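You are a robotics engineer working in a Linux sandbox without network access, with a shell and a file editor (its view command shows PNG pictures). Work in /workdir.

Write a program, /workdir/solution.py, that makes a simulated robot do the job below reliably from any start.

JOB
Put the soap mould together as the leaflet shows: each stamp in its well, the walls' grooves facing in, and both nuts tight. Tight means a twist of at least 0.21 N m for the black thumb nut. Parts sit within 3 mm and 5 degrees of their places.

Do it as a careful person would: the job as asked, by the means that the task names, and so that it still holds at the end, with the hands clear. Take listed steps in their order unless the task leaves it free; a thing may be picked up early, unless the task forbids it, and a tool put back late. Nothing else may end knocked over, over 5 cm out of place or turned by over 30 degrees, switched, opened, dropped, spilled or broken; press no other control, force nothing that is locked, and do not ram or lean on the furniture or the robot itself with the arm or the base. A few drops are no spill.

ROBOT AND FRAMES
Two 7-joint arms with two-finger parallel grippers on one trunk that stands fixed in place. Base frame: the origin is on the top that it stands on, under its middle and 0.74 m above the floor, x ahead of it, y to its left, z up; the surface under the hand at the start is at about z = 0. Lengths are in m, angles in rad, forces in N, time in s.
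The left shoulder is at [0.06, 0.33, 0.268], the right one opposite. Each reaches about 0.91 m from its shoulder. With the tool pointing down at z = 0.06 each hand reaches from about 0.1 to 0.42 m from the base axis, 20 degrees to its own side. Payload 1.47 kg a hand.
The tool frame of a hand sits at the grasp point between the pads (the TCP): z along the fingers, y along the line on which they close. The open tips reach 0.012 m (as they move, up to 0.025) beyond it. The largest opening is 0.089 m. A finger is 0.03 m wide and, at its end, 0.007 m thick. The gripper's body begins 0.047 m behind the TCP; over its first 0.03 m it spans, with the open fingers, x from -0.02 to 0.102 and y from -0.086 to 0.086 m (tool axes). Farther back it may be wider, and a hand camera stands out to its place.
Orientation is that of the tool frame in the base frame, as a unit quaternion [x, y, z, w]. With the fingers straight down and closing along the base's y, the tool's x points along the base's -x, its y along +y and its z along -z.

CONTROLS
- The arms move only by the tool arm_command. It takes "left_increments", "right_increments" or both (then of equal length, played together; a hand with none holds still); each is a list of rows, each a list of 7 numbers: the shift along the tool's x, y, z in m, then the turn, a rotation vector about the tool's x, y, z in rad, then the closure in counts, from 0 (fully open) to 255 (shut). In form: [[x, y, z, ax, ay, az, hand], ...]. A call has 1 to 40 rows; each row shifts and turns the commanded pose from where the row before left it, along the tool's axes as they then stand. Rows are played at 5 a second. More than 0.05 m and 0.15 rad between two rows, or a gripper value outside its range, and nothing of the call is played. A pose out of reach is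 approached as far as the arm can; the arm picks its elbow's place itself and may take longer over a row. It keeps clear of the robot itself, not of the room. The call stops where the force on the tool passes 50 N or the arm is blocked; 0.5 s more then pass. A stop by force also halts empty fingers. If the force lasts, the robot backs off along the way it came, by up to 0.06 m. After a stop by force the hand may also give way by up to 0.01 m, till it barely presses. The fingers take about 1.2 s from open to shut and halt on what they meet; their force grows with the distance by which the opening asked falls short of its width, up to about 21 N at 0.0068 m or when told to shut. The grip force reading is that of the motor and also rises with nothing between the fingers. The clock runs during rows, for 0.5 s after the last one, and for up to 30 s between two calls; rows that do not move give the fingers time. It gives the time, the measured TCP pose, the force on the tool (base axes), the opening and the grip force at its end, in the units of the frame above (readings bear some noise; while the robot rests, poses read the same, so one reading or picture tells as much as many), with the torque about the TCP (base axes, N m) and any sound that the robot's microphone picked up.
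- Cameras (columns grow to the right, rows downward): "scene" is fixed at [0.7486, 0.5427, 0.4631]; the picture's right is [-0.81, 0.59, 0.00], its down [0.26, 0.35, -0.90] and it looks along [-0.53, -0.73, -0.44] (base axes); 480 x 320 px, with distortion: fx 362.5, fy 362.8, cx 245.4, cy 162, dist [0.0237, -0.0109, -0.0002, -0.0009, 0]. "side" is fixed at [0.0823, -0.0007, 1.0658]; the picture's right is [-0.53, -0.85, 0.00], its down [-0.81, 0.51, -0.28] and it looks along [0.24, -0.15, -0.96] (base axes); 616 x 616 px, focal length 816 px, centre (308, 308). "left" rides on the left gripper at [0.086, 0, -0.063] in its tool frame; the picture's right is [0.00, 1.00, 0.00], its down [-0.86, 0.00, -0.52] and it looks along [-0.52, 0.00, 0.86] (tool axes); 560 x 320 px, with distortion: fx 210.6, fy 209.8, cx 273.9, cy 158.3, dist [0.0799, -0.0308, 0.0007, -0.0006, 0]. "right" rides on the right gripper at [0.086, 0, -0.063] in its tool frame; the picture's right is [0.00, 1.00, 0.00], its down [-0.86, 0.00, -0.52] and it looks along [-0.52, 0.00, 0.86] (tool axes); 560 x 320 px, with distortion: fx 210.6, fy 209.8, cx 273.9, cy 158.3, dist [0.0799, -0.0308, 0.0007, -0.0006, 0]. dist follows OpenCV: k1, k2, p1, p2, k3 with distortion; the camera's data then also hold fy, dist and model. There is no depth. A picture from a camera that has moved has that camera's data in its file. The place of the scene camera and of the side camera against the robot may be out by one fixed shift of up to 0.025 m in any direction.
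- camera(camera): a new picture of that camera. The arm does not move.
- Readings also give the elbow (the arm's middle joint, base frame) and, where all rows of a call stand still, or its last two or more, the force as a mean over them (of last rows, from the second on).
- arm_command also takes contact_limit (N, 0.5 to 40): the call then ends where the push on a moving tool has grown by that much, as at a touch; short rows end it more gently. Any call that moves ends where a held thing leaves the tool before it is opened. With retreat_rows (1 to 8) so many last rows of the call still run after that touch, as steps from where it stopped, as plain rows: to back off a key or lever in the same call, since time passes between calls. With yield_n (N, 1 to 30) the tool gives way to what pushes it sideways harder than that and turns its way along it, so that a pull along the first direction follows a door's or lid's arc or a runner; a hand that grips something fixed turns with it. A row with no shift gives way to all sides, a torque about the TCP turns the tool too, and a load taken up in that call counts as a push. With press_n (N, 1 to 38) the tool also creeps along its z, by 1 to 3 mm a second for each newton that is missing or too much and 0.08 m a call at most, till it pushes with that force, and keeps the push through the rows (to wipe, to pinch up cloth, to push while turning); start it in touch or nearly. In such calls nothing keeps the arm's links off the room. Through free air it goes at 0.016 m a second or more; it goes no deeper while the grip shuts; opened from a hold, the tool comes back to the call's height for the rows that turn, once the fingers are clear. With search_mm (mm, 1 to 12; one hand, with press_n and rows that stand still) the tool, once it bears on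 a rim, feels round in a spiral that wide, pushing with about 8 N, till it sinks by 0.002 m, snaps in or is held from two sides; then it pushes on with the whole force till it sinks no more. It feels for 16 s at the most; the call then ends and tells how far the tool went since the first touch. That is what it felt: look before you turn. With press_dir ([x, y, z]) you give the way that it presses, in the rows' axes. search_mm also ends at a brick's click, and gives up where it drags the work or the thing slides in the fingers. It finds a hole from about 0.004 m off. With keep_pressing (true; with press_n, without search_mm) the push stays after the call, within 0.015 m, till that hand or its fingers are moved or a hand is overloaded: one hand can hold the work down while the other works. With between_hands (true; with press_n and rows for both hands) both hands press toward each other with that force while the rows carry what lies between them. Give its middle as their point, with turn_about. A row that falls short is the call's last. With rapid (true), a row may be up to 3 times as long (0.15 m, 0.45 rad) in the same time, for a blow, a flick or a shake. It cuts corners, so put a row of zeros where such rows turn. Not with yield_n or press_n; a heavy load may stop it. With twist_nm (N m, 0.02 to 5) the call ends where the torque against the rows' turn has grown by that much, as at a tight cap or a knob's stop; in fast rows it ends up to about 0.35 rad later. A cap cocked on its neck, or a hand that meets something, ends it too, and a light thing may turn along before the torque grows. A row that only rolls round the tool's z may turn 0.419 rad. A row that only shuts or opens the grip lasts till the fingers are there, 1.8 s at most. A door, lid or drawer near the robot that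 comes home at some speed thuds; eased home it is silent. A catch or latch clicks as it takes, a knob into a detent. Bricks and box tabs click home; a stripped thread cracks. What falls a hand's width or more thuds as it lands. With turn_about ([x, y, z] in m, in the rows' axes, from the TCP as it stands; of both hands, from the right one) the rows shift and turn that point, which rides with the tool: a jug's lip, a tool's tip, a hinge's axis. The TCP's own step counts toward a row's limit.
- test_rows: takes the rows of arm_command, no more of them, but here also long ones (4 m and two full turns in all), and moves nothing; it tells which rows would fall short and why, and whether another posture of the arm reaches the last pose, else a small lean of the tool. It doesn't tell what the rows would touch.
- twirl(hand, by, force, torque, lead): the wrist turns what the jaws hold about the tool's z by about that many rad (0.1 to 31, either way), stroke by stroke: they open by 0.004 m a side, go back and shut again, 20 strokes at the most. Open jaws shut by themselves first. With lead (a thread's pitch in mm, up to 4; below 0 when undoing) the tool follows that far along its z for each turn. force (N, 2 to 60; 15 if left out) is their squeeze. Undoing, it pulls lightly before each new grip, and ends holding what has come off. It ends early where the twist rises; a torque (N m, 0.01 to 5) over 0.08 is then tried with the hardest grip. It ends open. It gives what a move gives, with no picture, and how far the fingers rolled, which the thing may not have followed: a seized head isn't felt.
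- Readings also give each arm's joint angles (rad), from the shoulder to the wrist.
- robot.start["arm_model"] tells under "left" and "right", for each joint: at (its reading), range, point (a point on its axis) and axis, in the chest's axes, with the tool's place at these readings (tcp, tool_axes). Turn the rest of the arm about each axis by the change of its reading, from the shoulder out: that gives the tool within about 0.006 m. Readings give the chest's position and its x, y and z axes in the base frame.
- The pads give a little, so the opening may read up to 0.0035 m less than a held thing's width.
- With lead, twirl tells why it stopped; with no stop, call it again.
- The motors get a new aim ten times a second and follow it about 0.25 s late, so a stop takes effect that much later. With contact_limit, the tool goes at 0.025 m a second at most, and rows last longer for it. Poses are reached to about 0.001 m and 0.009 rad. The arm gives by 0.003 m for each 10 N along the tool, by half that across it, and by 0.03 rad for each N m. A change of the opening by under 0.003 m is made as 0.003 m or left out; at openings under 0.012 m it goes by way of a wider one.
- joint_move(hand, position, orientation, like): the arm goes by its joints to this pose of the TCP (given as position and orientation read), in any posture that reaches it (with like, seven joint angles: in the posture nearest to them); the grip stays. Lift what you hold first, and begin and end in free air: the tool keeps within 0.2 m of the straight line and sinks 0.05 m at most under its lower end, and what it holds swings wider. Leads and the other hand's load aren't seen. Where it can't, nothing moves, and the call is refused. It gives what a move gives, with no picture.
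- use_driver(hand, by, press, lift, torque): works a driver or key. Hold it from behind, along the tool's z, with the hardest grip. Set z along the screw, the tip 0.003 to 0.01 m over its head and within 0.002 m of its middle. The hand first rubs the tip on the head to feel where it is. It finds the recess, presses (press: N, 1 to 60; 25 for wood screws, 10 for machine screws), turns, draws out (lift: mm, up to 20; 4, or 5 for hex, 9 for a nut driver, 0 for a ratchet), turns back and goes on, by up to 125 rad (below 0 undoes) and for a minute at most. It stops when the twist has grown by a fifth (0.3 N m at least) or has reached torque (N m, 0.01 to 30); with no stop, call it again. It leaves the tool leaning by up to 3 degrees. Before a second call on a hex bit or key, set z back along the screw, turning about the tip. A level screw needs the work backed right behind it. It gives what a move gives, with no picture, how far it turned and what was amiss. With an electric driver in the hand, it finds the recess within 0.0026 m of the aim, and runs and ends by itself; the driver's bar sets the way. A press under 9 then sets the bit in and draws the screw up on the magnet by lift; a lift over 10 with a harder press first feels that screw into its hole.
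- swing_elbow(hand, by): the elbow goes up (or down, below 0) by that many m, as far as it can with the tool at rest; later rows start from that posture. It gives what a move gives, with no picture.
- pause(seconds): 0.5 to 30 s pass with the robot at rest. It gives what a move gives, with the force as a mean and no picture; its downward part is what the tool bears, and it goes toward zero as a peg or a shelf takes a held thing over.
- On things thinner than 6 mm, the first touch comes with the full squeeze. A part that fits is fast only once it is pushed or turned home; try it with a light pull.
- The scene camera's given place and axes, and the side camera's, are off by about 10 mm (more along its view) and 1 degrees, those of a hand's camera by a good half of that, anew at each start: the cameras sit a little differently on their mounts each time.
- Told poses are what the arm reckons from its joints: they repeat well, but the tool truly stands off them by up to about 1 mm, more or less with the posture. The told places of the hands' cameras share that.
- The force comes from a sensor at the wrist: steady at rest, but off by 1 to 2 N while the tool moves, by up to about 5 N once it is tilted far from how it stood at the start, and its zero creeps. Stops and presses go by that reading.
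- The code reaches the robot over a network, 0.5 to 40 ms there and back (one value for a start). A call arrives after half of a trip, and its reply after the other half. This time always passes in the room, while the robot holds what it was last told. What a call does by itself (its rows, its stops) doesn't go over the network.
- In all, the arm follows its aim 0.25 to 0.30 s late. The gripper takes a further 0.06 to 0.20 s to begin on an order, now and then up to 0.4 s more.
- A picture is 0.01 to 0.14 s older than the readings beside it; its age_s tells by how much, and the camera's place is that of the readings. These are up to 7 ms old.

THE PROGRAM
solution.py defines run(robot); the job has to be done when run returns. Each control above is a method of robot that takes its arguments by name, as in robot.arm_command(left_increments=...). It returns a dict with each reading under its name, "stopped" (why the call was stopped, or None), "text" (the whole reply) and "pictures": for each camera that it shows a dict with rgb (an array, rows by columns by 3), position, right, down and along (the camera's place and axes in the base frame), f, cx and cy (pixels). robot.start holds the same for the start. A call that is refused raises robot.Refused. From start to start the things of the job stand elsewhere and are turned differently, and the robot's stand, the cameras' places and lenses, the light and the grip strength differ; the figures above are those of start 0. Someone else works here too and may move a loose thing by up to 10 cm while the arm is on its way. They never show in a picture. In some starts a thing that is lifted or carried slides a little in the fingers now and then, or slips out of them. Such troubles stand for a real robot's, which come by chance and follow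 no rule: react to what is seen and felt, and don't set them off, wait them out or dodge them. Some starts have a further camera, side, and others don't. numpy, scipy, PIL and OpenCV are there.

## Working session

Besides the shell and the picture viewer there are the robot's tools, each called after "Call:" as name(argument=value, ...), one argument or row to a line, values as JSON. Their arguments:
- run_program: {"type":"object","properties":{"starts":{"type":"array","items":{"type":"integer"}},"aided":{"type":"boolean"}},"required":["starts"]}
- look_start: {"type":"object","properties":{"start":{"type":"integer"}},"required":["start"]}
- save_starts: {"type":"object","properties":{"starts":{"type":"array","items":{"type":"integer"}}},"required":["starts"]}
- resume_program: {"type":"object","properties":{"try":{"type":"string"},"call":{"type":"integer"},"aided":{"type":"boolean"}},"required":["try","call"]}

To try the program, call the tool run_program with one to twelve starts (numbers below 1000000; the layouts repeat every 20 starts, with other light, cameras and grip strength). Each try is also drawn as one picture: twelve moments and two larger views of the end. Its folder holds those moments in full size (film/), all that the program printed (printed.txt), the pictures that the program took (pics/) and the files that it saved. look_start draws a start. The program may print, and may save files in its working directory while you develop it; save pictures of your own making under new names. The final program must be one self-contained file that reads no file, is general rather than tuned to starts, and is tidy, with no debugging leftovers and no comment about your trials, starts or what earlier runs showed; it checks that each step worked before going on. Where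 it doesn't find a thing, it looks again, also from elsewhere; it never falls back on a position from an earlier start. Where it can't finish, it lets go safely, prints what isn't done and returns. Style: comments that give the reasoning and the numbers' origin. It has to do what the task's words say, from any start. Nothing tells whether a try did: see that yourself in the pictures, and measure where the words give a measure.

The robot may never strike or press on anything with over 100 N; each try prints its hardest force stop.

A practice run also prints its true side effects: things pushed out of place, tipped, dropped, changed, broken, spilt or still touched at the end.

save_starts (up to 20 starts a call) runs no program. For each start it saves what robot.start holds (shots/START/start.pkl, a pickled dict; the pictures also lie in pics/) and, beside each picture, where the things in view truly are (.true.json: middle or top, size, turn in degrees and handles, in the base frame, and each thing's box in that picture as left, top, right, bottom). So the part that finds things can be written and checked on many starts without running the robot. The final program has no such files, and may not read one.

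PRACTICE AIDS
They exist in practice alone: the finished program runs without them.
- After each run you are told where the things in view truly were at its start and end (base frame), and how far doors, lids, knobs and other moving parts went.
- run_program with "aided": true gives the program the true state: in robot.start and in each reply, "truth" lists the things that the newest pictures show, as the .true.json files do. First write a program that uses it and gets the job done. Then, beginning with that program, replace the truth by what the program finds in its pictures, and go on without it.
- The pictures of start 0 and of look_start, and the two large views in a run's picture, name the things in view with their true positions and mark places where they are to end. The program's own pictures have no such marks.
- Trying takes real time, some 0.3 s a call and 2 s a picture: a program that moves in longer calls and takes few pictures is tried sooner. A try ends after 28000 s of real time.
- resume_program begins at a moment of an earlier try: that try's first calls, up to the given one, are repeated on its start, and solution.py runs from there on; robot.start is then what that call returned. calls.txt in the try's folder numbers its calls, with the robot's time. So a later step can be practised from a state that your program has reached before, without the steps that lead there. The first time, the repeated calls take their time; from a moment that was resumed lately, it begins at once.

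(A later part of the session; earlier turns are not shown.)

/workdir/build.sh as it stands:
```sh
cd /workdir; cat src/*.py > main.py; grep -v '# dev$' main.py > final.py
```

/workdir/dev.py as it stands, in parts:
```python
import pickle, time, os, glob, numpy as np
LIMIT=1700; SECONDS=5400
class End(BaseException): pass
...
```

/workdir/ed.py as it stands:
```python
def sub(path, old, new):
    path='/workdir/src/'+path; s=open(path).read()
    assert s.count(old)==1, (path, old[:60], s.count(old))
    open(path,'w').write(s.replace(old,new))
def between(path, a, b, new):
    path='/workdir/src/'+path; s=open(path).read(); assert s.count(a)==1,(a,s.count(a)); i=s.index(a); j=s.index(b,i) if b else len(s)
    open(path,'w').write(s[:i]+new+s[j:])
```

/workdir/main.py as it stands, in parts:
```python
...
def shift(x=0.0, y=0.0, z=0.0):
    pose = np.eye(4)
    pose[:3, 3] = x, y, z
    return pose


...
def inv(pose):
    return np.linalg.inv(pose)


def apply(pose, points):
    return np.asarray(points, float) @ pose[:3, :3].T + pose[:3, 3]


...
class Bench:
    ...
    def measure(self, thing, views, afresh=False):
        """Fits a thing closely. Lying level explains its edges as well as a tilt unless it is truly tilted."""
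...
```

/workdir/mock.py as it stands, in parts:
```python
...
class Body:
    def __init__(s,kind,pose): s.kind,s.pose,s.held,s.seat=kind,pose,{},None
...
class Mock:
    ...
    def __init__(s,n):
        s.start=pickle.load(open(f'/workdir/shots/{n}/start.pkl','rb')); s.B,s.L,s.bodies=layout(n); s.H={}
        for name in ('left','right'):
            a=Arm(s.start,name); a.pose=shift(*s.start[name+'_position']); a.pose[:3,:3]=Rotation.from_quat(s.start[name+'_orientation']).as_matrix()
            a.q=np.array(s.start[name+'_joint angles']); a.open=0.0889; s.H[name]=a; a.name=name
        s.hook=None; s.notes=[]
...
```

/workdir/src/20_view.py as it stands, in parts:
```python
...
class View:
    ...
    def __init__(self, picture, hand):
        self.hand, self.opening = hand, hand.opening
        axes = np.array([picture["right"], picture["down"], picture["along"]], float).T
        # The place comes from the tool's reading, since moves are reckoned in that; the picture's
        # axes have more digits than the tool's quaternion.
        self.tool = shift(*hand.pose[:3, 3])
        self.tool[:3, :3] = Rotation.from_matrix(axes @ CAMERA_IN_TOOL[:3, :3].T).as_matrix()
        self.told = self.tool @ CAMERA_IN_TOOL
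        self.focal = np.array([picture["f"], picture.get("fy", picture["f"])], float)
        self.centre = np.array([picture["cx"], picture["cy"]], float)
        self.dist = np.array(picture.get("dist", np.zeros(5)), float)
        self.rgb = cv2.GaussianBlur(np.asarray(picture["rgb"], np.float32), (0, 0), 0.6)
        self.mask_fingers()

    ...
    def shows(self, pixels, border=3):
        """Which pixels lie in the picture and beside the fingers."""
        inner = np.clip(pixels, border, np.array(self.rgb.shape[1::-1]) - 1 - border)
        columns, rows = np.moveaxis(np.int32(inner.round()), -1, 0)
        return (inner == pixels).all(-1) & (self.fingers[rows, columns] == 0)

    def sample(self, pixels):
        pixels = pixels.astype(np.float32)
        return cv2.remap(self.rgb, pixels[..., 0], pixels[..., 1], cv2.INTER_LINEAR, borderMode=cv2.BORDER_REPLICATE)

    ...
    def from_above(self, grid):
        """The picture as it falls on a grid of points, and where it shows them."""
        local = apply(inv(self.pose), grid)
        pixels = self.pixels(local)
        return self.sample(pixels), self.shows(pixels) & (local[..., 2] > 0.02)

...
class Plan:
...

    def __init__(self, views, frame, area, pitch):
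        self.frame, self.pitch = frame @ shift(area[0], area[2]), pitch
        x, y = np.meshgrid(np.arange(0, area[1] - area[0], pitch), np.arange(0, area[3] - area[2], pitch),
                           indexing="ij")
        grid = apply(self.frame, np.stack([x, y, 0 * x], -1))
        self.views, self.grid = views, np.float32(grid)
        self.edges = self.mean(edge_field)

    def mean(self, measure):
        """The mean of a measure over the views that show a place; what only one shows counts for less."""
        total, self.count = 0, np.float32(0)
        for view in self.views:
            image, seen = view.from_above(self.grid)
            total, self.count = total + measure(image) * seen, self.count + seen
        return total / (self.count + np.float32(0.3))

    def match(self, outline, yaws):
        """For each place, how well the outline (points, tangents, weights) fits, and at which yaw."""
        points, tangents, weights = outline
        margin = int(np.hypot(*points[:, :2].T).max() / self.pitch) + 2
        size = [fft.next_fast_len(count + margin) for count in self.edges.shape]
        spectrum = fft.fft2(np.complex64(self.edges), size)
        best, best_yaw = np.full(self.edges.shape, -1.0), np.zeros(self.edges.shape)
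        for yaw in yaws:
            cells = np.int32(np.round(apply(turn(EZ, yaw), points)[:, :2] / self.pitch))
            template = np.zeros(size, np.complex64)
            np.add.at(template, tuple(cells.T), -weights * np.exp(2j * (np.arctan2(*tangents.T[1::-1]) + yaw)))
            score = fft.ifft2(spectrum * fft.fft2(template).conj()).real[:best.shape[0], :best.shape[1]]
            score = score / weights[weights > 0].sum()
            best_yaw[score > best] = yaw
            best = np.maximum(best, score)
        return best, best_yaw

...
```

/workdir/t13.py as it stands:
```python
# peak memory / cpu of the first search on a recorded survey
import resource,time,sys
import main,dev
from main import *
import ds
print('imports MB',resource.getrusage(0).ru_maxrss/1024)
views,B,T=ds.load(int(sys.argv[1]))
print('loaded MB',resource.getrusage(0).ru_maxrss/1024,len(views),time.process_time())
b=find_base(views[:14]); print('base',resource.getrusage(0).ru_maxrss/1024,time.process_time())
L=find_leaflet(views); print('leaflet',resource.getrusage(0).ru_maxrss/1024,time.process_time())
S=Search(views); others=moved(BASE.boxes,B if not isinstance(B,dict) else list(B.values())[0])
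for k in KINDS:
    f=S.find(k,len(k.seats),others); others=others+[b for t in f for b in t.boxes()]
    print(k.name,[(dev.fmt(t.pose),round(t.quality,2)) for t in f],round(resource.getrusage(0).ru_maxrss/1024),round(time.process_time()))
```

```bash
cd /workdir && export OMP_NUM_THREADS=1 OPENBLAS_NUM_THREADS=1 && python - <<'E'
from ed import *
between('20_view.py','    def __init__(self, views, frame, area, pitch):','    def match(self','''    def __init__(self, views, frame, area, pitch):
        self.views, self.frame, self.pitch = views, frame @ shift(area[0], area[2]), pitch
        self.steps = np.arange(0, area[1] - area[0], pitch), np.arange(0, area[3] - area[2], pitch)
        self.edges = self.mean(edge_field)

    def mean(self, measure):
        """The mean of a measure over the views that show a place; what only one shows counts for less."""
        x, y = np.meshgrid(*self.steps, indexing="ij")
        grid = np.float32(apply(self.frame, np.stack([x, y, 0 * x], -1)))
        total, self.count = 0, np.float32(0)
        for view in self.views:
            image, seen = view.from_above(grid)
            total, self.count = total + measure(image) * seen, self.count + seen
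        return total / (self.count + np.float32(0.3))

''')
sub('20_view.py','''        local = apply(inv(self.pose), grid)
        pixels = self.pixels(local)
        return self.sample(pixels), self.shows(pixels) & (local[..., 2] > 0.02)''','''        to_camera = np.float32(inv(self.pose))
        local = grid @ to_camera[:3, :3].T + to_camera[:3, 3]
        pixels = self.pixels(local)
        return self.sample(pixels), self.shows(pixels) & (local[..., 2] > 0.02)''')
sub('20_view.py','''np.array([picture["f"], picture.get("fy", picture["f"])], float)''','''np.float32([picture["f"], picture.get("fy", picture["f"])])''')
sub('20_view.py','''np.array([picture["cx"], picture["cy"]], float)''','''np.float32([picture["cx"], picture["cy"]])''')
sub('20_view.py','''np.array(picture.get("dist", np.zeros(5)), float)''','''np.float32(picture.get("dist", np.zeros(5)))''')
E
sed -i 's/^LIMIT=1700; SECONDS=5400/LIMIT=1700; SECONDS=8400/' dev.py; sh build.sh; python t13.py 27; python mock.py 7 16
```

```text
imports MB 80.3984375
loaded MB 154.03125 24 0.474999963
base 159.61328125 2.092552176
leaflet 159.61328125 4.382171746
lavender stamp [('<357.3 -260.9 8.5|r-0.8 p1.1 y-0.0>', np.float64(0.79)), ('<304.6 -391.5 17.2|r0.9 p2.5 y0.0>', np.float64(0.7))] 217 9
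pine stamp [('<377.4 -385.0 17.0|r0.4 p1.5 y0.0>', np.float64(0.69)), ('<377.4 -315.3 17.0|r-0.3 p0.9 y-0.0>', np.float64(0.69))] 217 11
honey stamp [('<451.8 -298.7 16.3|r-1.4 p0.4 y-0.0>', np.float64(0.71)), ('<448.8 -385.2 16.5|r-0.6 p0.1 y-0.0>', np.float64(0.69))] 218 13
long wall [('<282.4 194.8 27.8|r0.6 p0.3 y90.1>', np.float64(0.8)), ('<230.4 194.9 27.7|r1.1 p0.1 y90.1>', np.float64(0.71))] 228 21
short wall [('<386.7 259.2 27.3|r-0.3 p0.1 y89.9>', np.float64(0.77)), ('<333.5 28.1 4.6|r-90.5 p0.1 y-158.4>', np.float64(0.73))] 237 30
long divider [('<334.5 195.1 27.6|r-0.0 p0.2 y90.1>', np.float64(0.76))] 237 36
cross divider [('<438.4 262.6 28.0|r-0.1 p-0.3 y90.1>', np.float64(0.68)), ('<438.5 128.3 27.8|r-0.2 p0.1 y89.8>', np.float64(0.65))] 237 40
clamp bar [('<348.4 -447.9 23.0|r0.4 p0.3 y-0.2>', np.float64(0.76))] 251 53
thumb nut [('<208.9 -354.6 18.6|r0.9 p-0.1 y0.0>', np.float64(0.65)), ('<253.7 -263.1 17.1|r88.7 p-0.1 y-5.8>', np.float64(0.58))] 261 60
   378 handover short wall right <41.0 20.0 -0.0|r90.0 p-0.0 y0.0> <-14.0 0.0 -27.0|r-0.0 p0.0 y180.0> <360.0 0.0 230.0|r135.0 p-0.0 y0.0>
The mould is together and both nuts are tight.
7 calls 792 bad [] 10 s
   415 handover short wall left <41.0 22.5 -0.0|r90.0 p-0.0 y0.0> <-14.0 -0.0 27.0|r180.0 p-0.0 y180.0> <360.0 0.0 230.0|r45.0 p-0.0 y0.0>
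The mould is together and both nuts are tight.
16 calls 793 bad [] 15 s
```

```bash
cd /workdir && sh build.sh && cp main.py solution.py && cp -r src src_020
```

```text
(no output)
```

Call:
run_program(
  starts=[107,116,114,111,103,118,102,105,110,104,106,108],
)

```text
start 107: the program ran to its end; ended at 2021 s after 1215 calls; force stops 0; side effects: none; picture: runs/020_start107/film.png
truly, at the start (base frame, m): soap mould base middle [0.323, -0.114, 0.047], turned 12.0 degrees; long wall middle [0.23, 0.195, 0.028], turned 90.0 degrees; short wall middle [0.386, 0.259, 0.028], turned 90.0 degrees; cross divider middle [0.438, 0.262, 0.028], turned -90.0 degrees; long wall middle [0.282, 0.195, 0.028], turned 90.0 degrees; short wall middle [0.333, 0.028, 0.005], turned -159.0 degrees; cross divider middle [0.438, 0.128, 0.028], turned -90.0 degrees; long divider middle [0.334, 0.195, 0.028], turned -90.0 degrees; lavender stamp middle [0.306, -0.393, 0.015], turned -91.0 degrees; lavender stamp middle [0.359, -0.261, 0.007], turned -164.0 degrees; pine stamp middle [0.379, -0.316, 0.015], turned -90.0 degrees; pine stamp middle [0.379, -0.386, 0.015], turned -90.0 degrees; honey stamp middle [0.454, -0.299, 0.015], turned 106.0 degrees; honey stamp middle [0.451, -0.386, 0.015], turned -90.0 degrees; clamp bar middle [0.35, -0.449, 0.022], turned 0.0 degrees; black thumb nut middle [0.254, -0.264, 0.015], turned 173.0 degrees
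truly, at the end (base frame, m): soap mould base middle [0.323, -0.114, 0.047], turned 12.0 degrees; long wall middle [0.31, -0.058, 0.053], turned -168.0 degrees; short wall middle [0.417, -0.094, 0.053], turned 102.0 degrees; cross divider middle [0.292, -0.12, 0.053], turned -78.0 degrees; long wall middle [0.335, -0.17, 0.053], turned 12.0 degrees; short wall middle [0.229, -0.134, 0.053], turned 102.0 degrees; cross divider middle [0.353, -0.108, 0.053], turned -78.0 degrees; long divider middle [0.323, -0.114, 0.053], turned 12.0 degrees; lavender stamp middle [0.389, -0.128, 0.035], turned -87.0 degrees; lavender stamp middle [0.378, -0.075, 0.035], turned -93.0 degrees; pine stamp middle [0.317, -0.088, 0.035], turned -48.0 degrees; pine stamp middle [0.329, -0.141, 0.035], turned -18.0 degrees; honey stamp middle [0.257, -0.101, 0.035], turned 133.0 degrees; honey stamp middle [0.268, -0.154, 0.035], turned -50.0 degrees; clamp bar middle [0.323, -0.114, 0.079], turned 12.0 degrees; black thumb nut middle [0.477, -0.065, 0.015], turned 84.0 degrees
Trying again: the lavender stamp is no longer where it was.
Trying again: the fingers did not get down beside the short wall.
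Trying again: the fingers did not get down beside the short wall.
Trying again: the fingers did not get down beside the short wall.
Trying again: the fingers did not get down beside the short wall.
Trying again: the fingers did not get down beside the short wall.
Trying again: the fingers did not get down beside the short wall.
Trying again: the fingers did not get down beside the short wall.
Trying again: the fingers did not get down beside the short wall.
Trying again: the long divider does not sit right.
Looking from elsewhere: the right hand may not go to [ 0.26 -0.27  0.14]: it found no way there; nothing moved.
Trying again: the way to the thumb nut is blocked.
Looking from elsewhere: the right hand may not go to [ 0.26 -0.27  0.14]: it found no way there; nothing moved.
Trying again: the fingers did not get the thumb nut.
Looking from elsewhere: the right hand may not go to [ 0.26 -0.27  0.14]: it found no way there; nothing moved.
Trying again: the nut is not tight.
Trying again: the fingers did not get down beside the thumb nut.
Trying again: the fingers did not get the thumb nut.
Trying again: there is no way to take the thumb nut where it lies.
Trying again: there is no way to take the thumb nut where it lies.
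Trying again: there is no way to take the thumb nut where it lies.
Trying again: there is no way to take the thumb nut where it lies.
Trying again: there is no way to take the thumb nut where it lies.
Trying again: there is no way to take the thumb nut where it lies.
Trying again: there is no way to take the thumb nut where it lies.
Trying again: there is no way to take the thumb nut where it lies.
Trying again: there is no way to take the thumb nut where it lies.
Trying again: there is no way to take the thumb nut where it lies.
Giving up: a thumb nut could not be fitted. Not fitted: 1 x thumb nut.

start 116: the program ran to its end; ended at 1654 s after 821 calls; force stops 0; side effects: none; picture: runs/020_start116/film.png
truly, at the start (base frame, m): soap mould base middle [0.281, -0.088, 0.047], turned -180.0 degrees; long wall middle [0.173, 0.143, 0.028], turned -82.0 degrees; short wall middle [0.461, 0.321, 0.005], turned 85.0 degrees; cross divider middle [0.398, 0.318, 0.028], turned -89.0 degrees; long wall middle [0.244, 0.247, 0.028], turned 91.0 degrees; short wall middle [0.349, 0.186, 0.028], turned 91.0 degrees; cross divider middle [0.401, 0.184, 0.028], turned -89.0 degrees; long divider middle [0.296, 0.249, 0.028], turned -89.0 degrees; lavender stamp middle [0.169, -0.28, 0.015], turned -176.0 degrees; lavender stamp middle [0.183, -0.226, 0.012], turned -84.0 degrees; pine stamp middle [0.329, -0.228, 0.013], turned 45.0 degrees; pine stamp middle [0.329, -0.336, 0.015], turned -90.0 degrees; honey stamp middle [0.415, -0.224, 0.012], turned -142.0 degrees; honey stamp middle [0.401, -0.336, 0.015], turned -90.0 degrees; clamp bar middle [0.3, -0.399, 0.022], turned 0.0 degrees; black thumb nut middle [0.245, -0.475, 0.009],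 turned -148.0 degrees
truly, at the end (base frame, m): soap mould base middle [0.281, -0.088, 0.047], turned -180.0 degrees; long wall middle [0.282, -0.146, 0.053], turned 0.0 degrees; short wall middle [0.186, -0.089, 0.053], turned -90.0 degrees; cross divider middle [0.251, -0.088, 0.053], turned -90.0 degrees; long wall middle [0.281, -0.031, 0.053], turned -180.0 degrees; short wall middle [0.378, -0.088, 0.053], turned 90.0 degrees; cross divider middle [0.312, -0.088, 0.053], turned -90.0 degrees; long divider middle [0.281, -0.088, 0.053], turned 0.0 degrees; lavender stamp middle [0.22, -0.115, 0.035], turned -145.0 degrees; lavender stamp middle [0.219, -0.062, 0.035], turned 146.0 degrees; pine stamp middle [0.282, -0.115, 0.035], turned -171.0 degrees; pine stamp middle [0.281, -0.061, 0.035], turned -44.0 degrees; honey stamp middle [0.344, -0.115, 0.035], turned 108.0 degrees; honey stamp middle [0.343, -0.061, 0.035], turned -55.0 degrees; clamp bar middle [0.282, -0.088, 0.079], turned 0.0 degrees; black thumb nut middle [0.149, -0.089, 0.094], turned -12.0 degrees
Trying again: the fingers did not get the short wall.
Looking from elsewhere: the left hand may not go to [ 0.15 -0.08  0.19]: it found no way there; nothing moved.
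The mould is together and both nuts are tight.

start 114: the program ran to its end; ended at 1881 s after 878 calls; force stops 0; side effects: none; picture: runs/020_start114/film.png
truly, at the start (base frame, m): soap mould base middle [0.337, -0.185, 0.047], turned 179.0 degrees; long wall middle [0.263, 0.074, 0.028], turned 179.0 degrees; short wall middle [0.467, 0.276, 0.028], turned 99.0 degrees; cross divider middle [0.438, 0.262, 0.028], turned -90.0 degrees; long wall middle [0.282, 0.195, 0.028], turned 90.0 degrees; short wall middle [0.386, 0.131, 0.028], turned 90.0 degrees; cross divider middle [0.438, 0.128, 0.028], turned -90.0 degrees; long divider middle [0.334, 0.195, 0.028], turned -90.0 degrees; lavender stamp middle [0.307, -0.316, 0.015], turned -90.0 degrees; lavender stamp middle [0.292, -0.382, 0.015], turned 89.0 degrees; pine stamp middle [0.379, -0.316, 0.015], turned -90.0 degrees; pine stamp middle [0.379, -0.386, 0.015], turned -90.0 degrees; honey stamp middle [0.512, -0.36, 0.012], turned 90.0 degrees; honey stamp middle [0.433, -0.4, 0.015], turned -152.0 degrees; clamp bar middle [0.263, -0.48, 0.013], turned -3.0 degrees; black thumb nut middle [0.235, -0.316, 0.017], turned -90.0 degrees
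truly, at the end (base frame, m): soap mould base middle [0.337, -0.185, 0.047], turned 179.0 degrees; long wall middle [0.339, -0.128, 0.053], turned 179.0 degrees; short wall middle [0.433, -0.187, 0.053], turned 89.0 degrees; cross divider middle [0.369, -0.187, 0.053], turned -91.0 degrees; long wall middle [0.336, -0.242, 0.053], turned -1.0 degrees; short wall middle [0.241, -0.183, 0.053], turned -91.0 degrees; cross divider middle [0.307, -0.184, 0.053], turned -91.0 degrees; long divider middle [0.338, -0.185, 0.053], turned -1.0 degrees; lavender stamp middle [0.399, -0.213, 0.035], turned -126.0 degrees; lavender stamp middle [0.4, -0.16, 0.035], turned 134.0 degrees; pine stamp middle [0.338, -0.158, 0.035], turned -61.0 degrees; pine stamp middle [0.337, -0.213, 0.035], turned -33.0 degrees; honey stamp middle [0.276, -0.157, 0.035], turned -176.0 degrees; honey stamp middle [0.275, -0.212, 0.035], turned -131.0 degrees; clamp bar middle [0.338, -0.185, 0.079], turned -1.0 degrees; black thumb nut middle [0.469, -0.188, 0.094], turned -27.0 degrees
Trying again: the long divider does not sit right.
Looking from elsewhere: the left hand was stopped: stopped (left hand): the arm was blocked (arm near the other arm); the commanded pose is now the measured one.
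Looking from elsewhere: the left hand may not go to [ 0.21 -0.19  0.19]: it found no way there; nothing moved.
Looking from elsewhere: the left hand may not go to [ 0.19 -0.17  0.19]: it found no way there; nothing moved.
The mould is together and both nuts are tight.

start 111: the program ran to its end; ended at 1590 s after 807 calls; force stops 0; side effects: none; picture: runs/020_start111/film.png
truly, at the start (base frame, m): soap mould base middle [0.274, -0.112, 0.047], turned 179.0 degrees; long wall middle [0.18, 0.245, 0.028], turned 90.0 degrees; short wall middle [0.336, 0.309, 0.028], turned 90.0 degrees; cross divider middle [0.388, 0.312, 0.028], turned -90.0 degrees; long wall middle [0.232, 0.245, 0.028], turned 90.0 degrees; short wall middle [0.336, 0.181, 0.028], turned 90.0 degrees; cross divider middle [0.388, 0.178, 0.028], turned -90.0 degrees; long divider middle [0.284, 0.245, 0.028], turned -90.0 degrees; lavender stamp middle [0.256, -0.337, 0.015], turned 69.0 degrees; lavender stamp middle [0.227, -0.486, 0.007], turned -152.0 degrees; pine stamp middle [0.329, -0.266, 0.015], turned -90.0 degrees; pine stamp middle [0.347, -0.338, 0.015], turned -23.0 degrees; honey stamp middle [0.401, -0.266, 0.015], turned -90.0 degrees; honey stamp middle [0.401, -0.336, 0.015], turned -90.0 degrees; clamp bar middle [0.3, -0.399, 0.022], turned 0.0 degrees; black thumb nut middle [0.163, -0.24, 0.017], turned -107.0 degrees
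truly, at the end (base frame, m): soap mould base middle [0.274, -0.112, 0.047], turned 179.0 degrees; long wall middle [0.272, -0.169, 0.053], turned -1.0 degrees; short wall middle [0.37, -0.113, 0.053], turned 89.0 degrees; cross divider middle [0.242, -0.112, 0.053], turned -91.0 degrees; long wall middle [0.275, -0.054, 0.053], turned 179.0 degrees; short wall middle [0.178, -0.11, 0.053], turned -91.0 degrees; cross divider middle [0.305, -0.112, 0.053], turned -91.0 degrees; long divider middle [0.273, -0.112, 0.053], turned -1.0 degrees; lavender stamp middle [0.213, -0.084, 0.035], turned 38.0 degrees; lavender stamp middle [0.211, -0.138, 0.035], turned -63.0 degrees; pine stamp middle [0.273, -0.139, 0.035], turned -60.0 degrees; pine stamp middle [0.274, -0.084, 0.035], turned 21.0 degrees; honey stamp middle [0.335, -0.139, 0.035], turned -150.0 degrees; honey stamp middle [0.336, -0.085, 0.035], turned -65.0 degrees; clamp bar middle [0.274, -0.111, 0.079], turned -1.0 degrees; black thumb nut middle [0.406, -0.114, 0.094], turned 134.0 degrees
Trying again: the long divider is no longer where it was.
Looking from elsewhere: the right hand may not go to [ 0.17 -0.21  0.14]: it found no way there; nothing moved.
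Looking from elsewhere: the right hand may not go to [ 0.2  -0.23  0.14]: it found no way there; nothing moved.
The mould is together and both nuts are tight.

start 103: the program ran to its end; ended at 997 s after 787 calls; force stops 0; side effects: none; picture: runs/020_start103/film.png
truly, at the start (base frame, m): soap mould base middle [0.314, 0.044, 0.047], turned -95.0 degrees; long wall middle [0.18, 0.345, 0.028], turned 90.0 degrees; short wall middle [0.437, 0.488, 0.02], turned -55.0 degrees; cross divider middle [0.388, 0.412, 0.028], turned -90.0 degrees; long wall middle [0.232, 0.345, 0.028], turned 90.0 degrees; short wall middle [0.336, 0.281, 0.028], turned 90.0 degrees; cross divider middle [0.388, 0.278, 0.028], turned -90.0 degrees; long divider middle [0.284, 0.345, 0.028], turned -90.0 degrees; lavender stamp middle [0.32, -0.245, 0.015], turned -132.0 degrees; lavender stamp middle [0.172, -0.368, 0.007], turned -129.0 degrees; pine stamp middle [0.346, -0.151, 0.015], turned -150.0 degrees; pine stamp middle [0.154, -0.237, 0.015], turned 99.0 degrees; honey stamp middle [0.419, -0.152, 0.015], turned 57.0 degrees; honey stamp middle [0.416, -0.239, 0.015], turned 169.0 degrees; clamp bar middle [0.3, -0.299, 0.022], turned 0.0 degrees; black thumb nut middle [0.285, -0.374, 0.009], turned 26.0 degrees
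truly, at the end (base frame, m): soap mould base middle [0.314, 0.044, 0.047], turned -95.0 degrees; long wall middle [0.18, 0.344, 0.028], turned 90.0 degrees; short wall middle [0.437, 0.488, 0.02], turned -55.0 degrees; cross divider middle [0.388, 0.411, 0.028], turned -90.0 degrees; long wall middle [0.232, 0.344, 0.028], turned 90.0 degrees; short wall middle [0.336, 0.28, 0.028], turned 90.0 degrees; cross divider middle [0.388, 0.277, 0.028], turned -90.0 degrees; long divider middle [0.284, 0.344, 0.028], turned -90.0 degrees; lavender stamp middle [0.345, 0.104, 0.035], turned -134.0 degrees; lavender stamp middle [0.314, 0.08, 0.04], turned -75.0 degrees; pine stamp middle [0.346, -0.151, 0.015], turned -150.0 degrees; pine stamp middle [0.154, -0.237, 0.015], turned 99.0 degrees; honey stamp middle [0.419, -0.152, 0.015], turned 57.0 degrees; honey stamp middle [0.416, -0.239, 0.015], turned 169.0 degrees; clamp bar middle [0.3, -0.299, 0.022], turned 0.0 degrees; black thumb nut middle [0.285, -0.374, 0.009], turned 26.0 degrees
Trying again: the lavender stamp slipped out of the fingers.
Trying again: the fingers did not get the lavender stamp.
Trying again: the lavender stamp is out of reach this way.
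Trying again: the lavender stamp is no longer where it was.
Trying again: the lavender stamp is no longer where it was.
Trying again: the lavender stamp is no longer where it was.
Trying again: the lavender stamp is no longer where it was.
Trying again: the lavender stamp is no longer where it was.
Trying again: the lavender stamp is no longer where it was.
Trying again: the lavender stamp is no longer where it was.
Trying again: the lavender stamp is no longer where it was.
Trying again: the lavender stamp is no longer where it was.
Trying again: the fingers did not get down beside the lavender stamp.
Trying again: the lavender stamp is no longer where it was.
Trying again: the lavender stamp is no longer where it was.
Giving up: a lavender stamp could not be fitted. Not fitted: 1 x lavender stamp, 2 x pine stamp, 2 x honey stamp, 2 x long wall, 2 x short wall, 1 x long divider, 2 x cross divider, 1 x clamp bar, 2 x thumb nut.

start 118: the program ran to its end; ended at 1447 s after 804 calls; force stops 0; side effects: none; picture: runs/020_start118/film.png
truly, at the start (base frame, m): soap mould base middle [0.305, -0.06, 0.047], turned -90.0 degrees; long wall middle [0.18, 0.245, 0.028], turned 90.0 degrees; short wall middle [0.44, 0.233, 0.02], turned 90.0 degrees; cross divider middle [0.388, 0.312, 0.028], turned -90.0 degrees; long wall middle [0.232, 0.245, 0.028], turned 90.0 degrees; short wall middle [0.365, 0.249, 0.028], turned -86.0 degrees; cross divider middle [0.388, 0.178, 0.028], turned -90.0 degrees; long divider middle [0.284, 0.245, 0.028], turned -90.0 degrees; lavender stamp middle [0.245, -0.468, 0.007], turned -6.0 degrees; lavender stamp middle [0.254, -0.319, 0.015], turned -82.0 degrees; pine stamp middle [0.329, -0.266,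 0.015], turned -90.0 degrees; pine stamp middle [0.329, -0.336, 0.015], turned -90.0 degrees; honey stamp middle [0.423, -0.229, 0.013], turned -82.0 degrees; honey stamp middle [0.401, -0.336, 0.015], turned -90.0 degrees; clamp bar middle [0.3, -0.399, 0.022], turned 0.0 degrees; black thumb nut middle [0.203, -0.23, 0.013], turned 172.0 degrees
truly, at the end (base frame, m): soap mould base middle [0.305, -0.06, 0.047], turned -90.0 degrees; long wall middle [0.248, -0.06, 0.053], turned -90.0 degrees; short wall middle [0.305, 0.036, 0.053], turned 180.0 degrees; cross divider middle [0.305, -0.091, 0.053], turned 0.0 degrees; long wall middle [0.362, -0.06, 0.053], turned 90.0 degrees; short wall middle [0.305, -0.156, 0.053], turned 0.0 degrees; cross divider middle [0.305, -0.029, 0.053], turned 0.0 degrees; long divider middle [0.305, -0.059, 0.053], turned -90.0 degrees; lavender stamp middle [0.332, 0.002, 0.035], turned 69.0 degrees; lavender stamp middle [0.278, 0.002, 0.035], turned 63.0 degrees; pine stamp middle [0.278, -0.06, 0.035], turned -45.0 degrees; pine stamp middle [0.332, -0.06, 0.035], turned -45.0 degrees; honey stamp middle [0.332, -0.122, 0.035], turned -64.0 degrees; honey stamp middle [0.278, -0.121, 0.035], turned -58.0 degrees; clamp bar middle [0.305, -0.059, 0.079], turned 90.0 degrees; black thumb nut middle [0.305, -0.192, 0.094], turned -90.0 degrees
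Looking from elsewhere: the right hand may not go to [ 0.26 -0.32  0.14]: it found no way there; nothing moved.
Trying again: the pine stamp is no longer where it was.
The mould is together and both nuts are tight.

start 102: the program ran to its end; ended at 907 s after 716 calls; force stops 0; side effects: none; picture: runs/020_start102/film.png
truly, at the start (base frame, m): soap mould base middle [0.31, -0.096, 0.047], turned -9.0 degrees; long wall middle [0.217, 0.195, 0.028], turned 89.0 degrees; short wall middle [0.374, 0.256, 0.028], turned 89.0 degrees; cross divider middle [0.426, 0.258, 0.028], turned -91.0 degrees; long wall middle [0.29, 0.154, 0.028], turned 91.0 degrees; short wall middle [0.402, 0.184, 0.028], turned -89.0 degrees; cross divider middle [0.423, 0.124, 0.028], turned -91.0 degrees; long divider middle [0.321, 0.193, 0.028], turned -91.0 degrees; lavender stamp middle [0.283, -0.293, 0.015], turned 87.0 degrees; lavender stamp middle [0.307, -0.386, 0.015], turned -90.0 degrees; pine stamp middle [0.507, -0.38, 0.013], turned -180.0 degrees; pine stamp middle [0.379, -0.386, 0.015], turned -90.0 degrees; honey stamp middle [0.422, -0.279, 0.013], turned 60.0 degrees; honey stamp middle [0.429, -0.38, 0.015], turned -173.0 degrees; clamp bar middle [0.35, -0.449, 0.022], turned 0.0 degrees; black thumb nut middle [0.211, -0.263, 0.009], turned 98.0 degrees
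truly, at the end (base frame, m): soap mould base middle [0.31, -0.096, 0.047], turned -9.0 degrees; long wall middle [0.319, -0.039, 0.053], turned 171.0 degrees; short wall middle [0.405, -0.112, 0.053], turned 81.0 degrees; cross divider middle [0.426, 0.258, 0.028], turned -91.0 degrees; long wall middle [0.3, -0.152, 0.053], turned -9.0 degrees; short wall middle [0.215, -0.081, 0.053], turned -99.0 degrees; cross divider middle [0.425, 0.124, 0.028], turned -91.0 degrees; long divider middle [0.321, 0.193, 0.028], turned -91.0 degrees; lavender stamp middle [0.244, -0.112, 0.035], turned 108.0 degrees; lavender stamp middle [0.253, -0.059, 0.035], turned 39.0 degrees; pine stamp middle [0.314, -0.069, 0.035], turned -135.0 degrees; pine stamp middle [0.306, -0.122, 0.035], turned -43.0 degrees; honey stamp middle [0.375, -0.079, 0.035], turned 11.0 degrees; honey stamp middle [0.367, -0.132, 0.035], turned 164.0 degrees; clamp bar middle [0.35, -0.449, 0.022], turned 0.0 degrees; black thumb nut middle [0.211, -0.263, 0.009], turned 98.0 degrees
Trying again: the lavender stamp is no longer where it was.
Looking from elsewhere: the left hand may not go to [0.24 0.26 0.16]: it found no way there; nothing moved.
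Looking from elsewhere: the right hand may not go to [ 0.24 -0.26  0.16]: it found no way there; nothing moved.
Giving up: a long divider is nowhere to be seen. Not fitted: 1 x long divider, 2 x cross divider, 1 x clamp bar, 2 x thumb nut.

start 105: the program ran to its end; ended at 1402 s after 969 calls; force stops 0; side effects: none; picture: runs/020_start105/film.png
truly, at the start (base frame, m): soap mould base middle [0.355, -0.01, 0.047], turned -90.0 degrees; long wall middle [0.23, 0.295, 0.028], turned 90.0 degrees; short wall middle [0.386, 0.359, 0.028], turned 90.0 degrees; cross divider middle [0.438, 0.362, 0.028], turned -90.0 degrees; long wall middle [0.282, 0.295, 0.028], turned 90.0 degrees; short wall middle [0.386, 0.231, 0.028], turned 90.0 degrees; cross divider middle [0.438, 0.228, 0.028], turned -90.0 degrees; long divider middle [0.334, 0.295, 0.028], turned -90.0 degrees; lavender stamp middle [0.229, -0.228, 0.015], turned 149.0 degrees; lavender stamp middle [0.209, -0.422, 0.007], turned -128.0 degrees; pine stamp middle [0.456, -0.205, 0.015], turned -18.0 degrees; pine stamp middle [0.379, -0.286, 0.015], turned -90.0 degrees; honey stamp middle [0.507, -0.296, 0.013], turned -8.0 degrees; honey stamp middle [0.451, -0.286, 0.015], turned -90.0 degrees; clamp bar middle [0.35, -0.349, 0.022], turned 0.0 degrees; black thumb nut middle [0.208, -0.167, 0.009], turned 4.0 degrees
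truly, at the end (base frame, m): soap mould base middle [0.355, -0.01, 0.047], turned -90.0 degrees; long wall middle [0.298, -0.01, 0.053], turned -90.0 degrees; short wall middle [0.355, -0.106, 0.053], turned 0.0 degrees; cross divider middle [0.355, 0.021, 0.053], turned -180.0 degrees; long wall middle [0.412, -0.01, 0.053], turned 90.0 degrees; short wall middle [0.355, 0.086, 0.053], turned 180.0 degrees; cross divider middle [0.356, -0.041, 0.053], turned 0.0 degrees; long divider middle [0.355, -0.01, 0.053], turned -90.0 degrees; lavender stamp middle [0.328, 0.052, 0.035], turned 180.0 degrees; lavender stamp middle [0.382, 0.052, 0.035], turned -53.0 degrees; pine stamp middle [0.328, -0.009, 0.035], turned -18.0 degrees; pine stamp middle [0.382, -0.009, 0.035], turned -60.0 degrees; honey stamp middle [0.382, -0.072, 0.035], turned 91.0 degrees; honey stamp middle [0.328, -0.072, 0.035], turned -51.0 degrees; clamp bar middle [0.355, -0.009, 0.079], turned 90.0 degrees; black thumb nut middle [0.355, -0.142, 0.094], turned -28.0 degrees
Looking from elsewhere: the right hand may not go to [ 0.23 -0.23  0.14]: it found no way there; nothing moved.
Trying again: the lavender stamp is no longer where it was.
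Looking from elsewhere: the right hand may not go to [ 0.23 -0.23  0.14]: it found no way there; nothing moved.
Trying again: the thumb nut is no longer where it was.
Trying again: the thumb nut is no longer where it was.
Trying again: the thumb nut is no longer where it was.
Trying again: the thumb nut is no longer where it was.
Trying again: the thumb nut is no longer where it was.
Trying again: the thumb nut is no longer where it was.
Trying again: the thumb nut is no longer where it was.
Trying again: the thumb nut is no longer where it was.
Trying again: the thumb nut is no longer where it was.
Trying again: the thumb nut is no longer where it was.
Trying again: the thumb nut is no longer where it was.
Trying again: the thumb nut is no longer where it was.
Trying again: the thumb nut is no longer where it was.
Trying again: the thumb nut is no longer where it was.
Trying again: the thumb nut is no longer where it was.
Giving up: a thumb nut could not be fitted. Not fitted: 1 x thumb nut.

start 110: the program ran to its end; ended at 1137 s after 896 calls; force stops 0; side effects: none; picture: runs/020_start110/film.png
truly, at the start (base frame, m): soap mould base middle [0.257, 0.015, 0.047], turned -24.0 degrees; long wall middle [0.188, 0.302, 0.028], turned 90.0 degrees; short wall middle [0.344, 0.366, 0.028], turned 90.0 degrees; cross divider middle [0.396, 0.37, 0.028], turned -90.0 degrees; long wall middle [0.24, 0.302, 0.028], turned 90.0 degrees; short wall middle [0.345, 0.238, 0.028], turned 90.0 degrees; cross divider middle [0.397, 0.236, 0.028], turned -90.0 degrees; long divider middle [0.292, 0.302, 0.028], turned -90.0 degrees; lavender stamp middle [0.256, -0.299, 0.015], turned -28.0 degrees; lavender stamp middle [0.211, -0.419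, 0.007], turned -19.0 degrees; pine stamp middle [0.329, -0.216, 0.015], turned -90.0 degrees; pine stamp middle [0.329, -0.286, 0.015], turned -90.0 degrees; honey stamp middle [0.414, -0.208, 0.015], turned -55.0 degrees; honey stamp middle [0.401, -0.286, 0.015], turned -90.0 degrees; clamp bar middle [0.3, -0.349, 0.022], turned 0.0 degrees; black thumb nut middle [0.174, -0.197, 0.017], turned -12.0 degrees
truly, at the end (base frame, m): soap mould base middle [0.257, 0.015, 0.047], turned -24.0 degrees; long wall middle [0.281, 0.066, 0.053], turned 156.0 degrees; short wall middle [0.17, 0.054, 0.053], turned -114.0 degrees; cross divider middle [0.396, 0.37, 0.028], turned -90.0 degrees; long wall middle [0.234, -0.038, 0.053], turned -24.0 degrees; short wall middle [0.344, -0.025, 0.053], turned 66.0 degrees; cross divider middle [0.397, 0.236, 0.028], turned -90.0 degrees; long divider middle [0.292, 0.302, 0.028], turned -90.0 degrees; lavender stamp middle [0.189, 0.015, 0.035], turned -84.0 degrees; lavender stamp middle [0.212, 0.065, 0.035], turned 120.0 degrees; pine stamp middle [0.268, 0.039, 0.035], turned -53.0 degrees; pine stamp middle [0.247, -0.01, 0.035], turned -40.0 degrees; honey stamp middle [0.303, -0.035, 0.035], turned 84.0 degrees; honey stamp middle [0.325, 0.014, 0.035], turned -81.0 degrees; clamp bar middle [0.3, -0.349, 0.022], turned 0.0 degrees; black thumb nut middle [0.174, -0.197, 0.017], turned -12.0 degrees
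Looking from elsewhere: the right hand may not go to [ 0.26 -0.3   0.14]: it found no way there; nothing moved.
Looking from elsewhere: the left hand may not go to [0.25 0.3  0.16]: it found no way there; nothing moved.
Trying again: the long divider is no longer where it was.
Trying again: the long divider is no longer where it was.
Trying again: the long divider is no longer where it was.
Trying again: the long divider is no longer where it was.
Looking from elsewhere: the left hand may not go to [0.24 0.26 0.16]: it found no way there; nothing moved.
Looking from elsewhere: the right hand may not go to [ 0.24 -0.26  0.16]: it found no way there; nothing moved.
Giving up: a long divider is nowhere to be seen. Not fitted: 1 x long divider, 2 x cross divider, 1 x clamp bar, 2 x thumb nut.

start 104: the program ran to its end; ended at 1690 s after 1210 calls; force stops 0; side effects: none; picture: runs/020_start104/film.png
truly, at the start (base frame, m): soap mould base middle [0.358, -0.105, 0.047], turned -91.0 degrees; long wall middle [0.23, 0.195, 0.028], turned 90.0 degrees; short wall middle [0.386, 0.259, 0.028], turned 90.0 degrees; cross divider middle [0.438, 0.262, 0.028], turned -90.0 degrees; long wall middle [0.282, 0.195, 0.028], turned 90.0 degrees; short wall middle [0.386, 0.131, 0.028], turned 90.0 degrees; cross divider middle [0.438, 0.128, 0.028], turned -90.0 degrees; long divider middle [0.334, 0.195, 0.028], turned -90.0 degrees; lavender stamp middle [0.257, -0.33, 0.015], turned 115.0 degrees; lavender stamp middle [0.321, -0.339, 0.015], turned -161.0 degrees; pine stamp middle [0.379, -0.316, 0.015], turned -90.0 degrees; pine stamp middle [0.379, -0.386, 0.015], turned -90.0 degrees; honey stamp middle [0.436, -0.328, 0.015], turned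 -126.0 degrees; honey stamp middle [0.451, -0.386, 0.015], turned -90.0 degrees; clamp bar middle [0.259, -0.456, 0.02], turned -4.0 degrees; black thumb nut middle [0.221, -0.269, 0.009], turned 65.0 degrees
truly, at the end (base frame, m): soap mould base middle [0.358, -0.105, 0.047], turned -91.0 degrees; long wall middle [0.415, -0.106, 0.053], turned 89.0 degrees; short wall middle [0.359, -0.009, 0.053], turned 179.0 degrees; cross divider middle [0.359, -0.074, 0.053], turned 0.0 degrees; long wall middle [0.301, -0.105, 0.053], turned -91.0 degrees; short wall middle [0.357, -0.202, 0.053], turned -1.0 degrees; cross divider middle [0.357, -0.137, 0.053], turned 0.0 degrees; long divider middle [0.358, -0.106, 0.053], turned -91.0 degrees; lavender stamp middle [0.385, -0.044, 0.035], turned 159.0 degrees; lavender stamp middle [0.332, -0.043, 0.035], turned -57.0 degrees; pine stamp middle [0.331, -0.105, 0.035], turned -31.0 degrees; pine stamp middle [0.386, -0.106, 0.035], turned -46.0 degrees; honey stamp middle [0.33, -0.167, 0.035], turned -42.0 degrees; honey stamp middle [0.384, -0.168, 0.035], turned -136.0 degrees; clamp bar middle [0.358, -0.105, 0.079], turned 89.0 degrees; black thumb nut middle [0.356, -0.237, 0.093], turned 104.0 degrees
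Trying again: the fingers did not get down beside the thumb nut.
Trying again: the thumb nut is no longer where it was.
Trying again: the thumb nut is no longer where it was.
Trying again: the fingers did not get down beside the thumb nut.
Trying again: the fingers did not get down beside the thumb nut.
Trying again: the fingers did not get down beside the thumb nut.
Looking from elsewhere: the left hand may not go to [0.23 0.25 0.15]: it found no way there; nothing moved.
Looking from elsewhere: the left hand may not go to [0.23 0.25 0.15]: it found no way there; nothing moved.
Looking from elsewhere: the left hand may not go to [0.24 0.26 0.16]: it found no way there; nothing moved.
Looking from elsewhere: the right hand may not go to [ 0.24 -0.26  0.16]: it found no way there; nothing moved.
Giving up: a thumb nut is nowhere to be seen. Not fitted: 1 x thumb nut.

start 106: the program ran to its end; ended at 1711 s after 1020 calls; force stops 0; side effects: none; picture: runs/020_start106/film.png
truly, at the start (base frame, m): soap mould base middle [0.37, -0.01, 0.047], turned -92.0 degrees; long wall middle [0.216, 0.173, 0.028], turned 117.0 degrees; short wall middle [0.386, 0.359, 0.028], turned 90.0 degrees; cross divider middle [0.438, 0.362, 0.028], turned -90.0 degrees; long wall middle [0.36, 0.348, 0.028], turned -88.0 degrees; short wall middle [0.386, 0.231, 0.028], turned 90.0 degrees; cross divider middle [0.438, 0.228, 0.028], turned -90.0 degrees; long divider middle [0.334, 0.295, 0.028], turned -90.0 degrees; lavender stamp middle [0.228, -0.297, 0.015], turned 15.0 degrees; lavender stamp middle [0.289, -0.204, 0.015], turned 82.0 degrees; pine stamp middle [0.379, -0.216, 0.015], turned -90.0 degrees; pine stamp middle [0.379, -0.286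, 0.015], turned -90.0 degrees; honey stamp middle [0.516, -0.254, 0.011], turned 77.0 degrees; honey stamp middle [0.451, -0.286, 0.015], turned -90.0 degrees; clamp bar middle [0.35, -0.349, 0.022], turned 0.0 degrees; black thumb nut middle [0.283, -0.441, 0.009], turned -59.0 degrees
truly, at the end (base frame, m): soap mould base middle [0.37, -0.01, 0.047], turned -92.0 degrees; long wall middle [0.427, -0.012, 0.053], turned 88.0 degrees; short wall middle [0.366, -0.106, 0.053], turned -2.0 degrees; cross divider middle [0.369, -0.041, 0.053], turned 178.0 degrees; long wall middle [0.313, -0.008, 0.053], turned -92.0 degrees; short wall middle [0.374, 0.086, 0.053], turned 178.0 degrees; cross divider middle [0.371, 0.021, 0.053], turned -2.0 degrees; long divider middle [0.37, -0.01, 0.053], turned -92.0 degrees; lavender stamp middle [0.399, 0.051, 0.035], turned 28.0 degrees; lavender stamp middle [0.346, 0.053, 0.035], turned 126.0 degrees; pine stamp middle [0.343, -0.008, 0.035], turned -107.0 degrees; pine stamp middle [0.397, -0.011, 0.035], turned -62.0 degrees; honey stamp middle [0.395, -0.072, 0.035], turned 53.0 degrees; honey stamp middle [0.341, -0.071, 0.035], turned -56.0 degrees; clamp bar middle [0.37, -0.009, 0.079], turned 88.0 degrees; black thumb nut middle [0.375, 0.122, 0.094], turned 6.0 degrees
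Trying again: the fingers did not get down beside the long wall.
Trying again: the fingers did not get down beside the long wall.
Trying again: the fingers did not get down beside the long wall.
Trying again: the fingers did not get down beside the long wall.
Trying again: the fingers did not get down beside the long wall.
Trying again: the fingers did not get down beside the long wall.
Trying again: the fingers did not get down beside the long wall.
Trying again: the fingers did not get down beside the long wall.
Trying again: the fingers did not get down beside the long wall.
Trying again: the fingers did not get down beside the long wall.
Trying again: the fingers did not get down beside the long wall.
Trying again: the fingers did not get down beside the long wall.
Trying again: the fingers did not get down beside the long wall.
The mould is together and both nuts are tight.

start 108: the program crashed; ended at 2858 s after 1700 calls; force stops 0; side effects: sm side1 is still touched; picture: runs/020_start108/film.png
truly, at the start (base frame, m): soap mould base middle [0.316, 0.043, 0.047], turned -92.0 degrees; long wall middle [0.189, 0.345, 0.028], turned 89.0 degrees; short wall middle [0.427, 0.416, 0.028], turned 94.0 degrees; cross divider middle [0.398, 0.408, 0.028], turned -91.0 degrees; long wall middle [0.371, 0.364, 0.028], turned -93.0 degrees; short wall middle [0.344, 0.278, 0.028], turned 89.0 degrees; cross divider middle [0.396, 0.274, 0.028], turned -91.0 degrees; long divider middle [0.293, 0.343, 0.028], turned -91.0 degrees; lavender stamp middle [0.257, -0.166, 0.015], turned -90.0 degrees; lavender stamp middle [0.184, -0.24, 0.015], turned -67.0 degrees; pine stamp middle [0.332, -0.152, 0.015], turned 8.0 degrees; pine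 stamp middle [0.329, -0.236, 0.015], turned -90.0 degrees; honey stamp middle [0.401, -0.166, 0.015], turned -90.0 degrees; honey stamp middle [0.389, -0.228, 0.015], turned -30.0 degrees; clamp bar middle [0.3, -0.299, 0.022], turned 0.0 degrees; black thumb nut middle [0.279, -0.368, 0.009], turned -135.0 degrees
truly, at the end (base frame, m): soap mould base middle [0.316, 0.043, 0.047], turned -92.0 degrees; long wall middle [0.373, 0.041, 0.053], turned 88.0 degrees; short wall middle [0.427, 0.416, 0.028], turned 94.0 degrees; cross divider middle [0.398, 0.408, 0.028], turned -91.0 degrees; long wall middle [0.101, 0.007, 0.147], turned 90.0 degrees; short wall middle [0.344, 0.278, 0.028], turned 89.0 degrees; cross divider middle [0.396, 0.274, 0.028], turned -91.0 degrees; long divider middle [0.293, 0.343, 0.028], turned -91.0 degrees; lavender stamp middle [0.291, 0.106, 0.035], turned -17.0 degrees; lavender stamp middle [0.345, 0.103, 0.035], turned -40.0 degrees; pine stamp middle [0.344, 0.042, 0.035], turned 16.0 degrees; pine stamp middle [0.289, 0.045, 0.035], turned -43.0 degrees; honey stamp middle [0.341, -0.02, 0.035], turned 31.0 degrees; honey stamp middle [0.287, -0.017, 0.035], turned -3.0 degrees; clamp bar middle [0.3, -0.299, 0.022], turned 0.0 degrees; black thumb nut middle [0.279, -0.368, 0.009], turned -135.0 degrees
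Trying again: the pine stamp is no longer where it was.
Trying again: the honey stamp slipped out of the fingers.
Trying again: the honey stamp slipped out of the fingers.
Trying again: the honey stamp is out of reach this way.
Looking from elsewhere: the right hand has no way to [ 0.1  -0.    0.14].
Trying again: the long wall does not sit right.
Trying again: the long wall did not go into its seat.
Trying again: the long wall did not go into its seat.
Trying again: the long wall did not go into its seat.
Trying again: the long wall did not go into its seat.
Trying again: the long wall did not go into its seat.
Trying again: the long wall did not go into its seat.
Trying again: the long wall did not go into its seat.
Trying again: the long wall did not go into its seat.
Trying again: the long wall did not go into its seat.
Trying again: the long wall did not go into its seat.
Trying again: the long wall did not go into its seat.
Trying again: the long wall did not go into its seat.
guard
```

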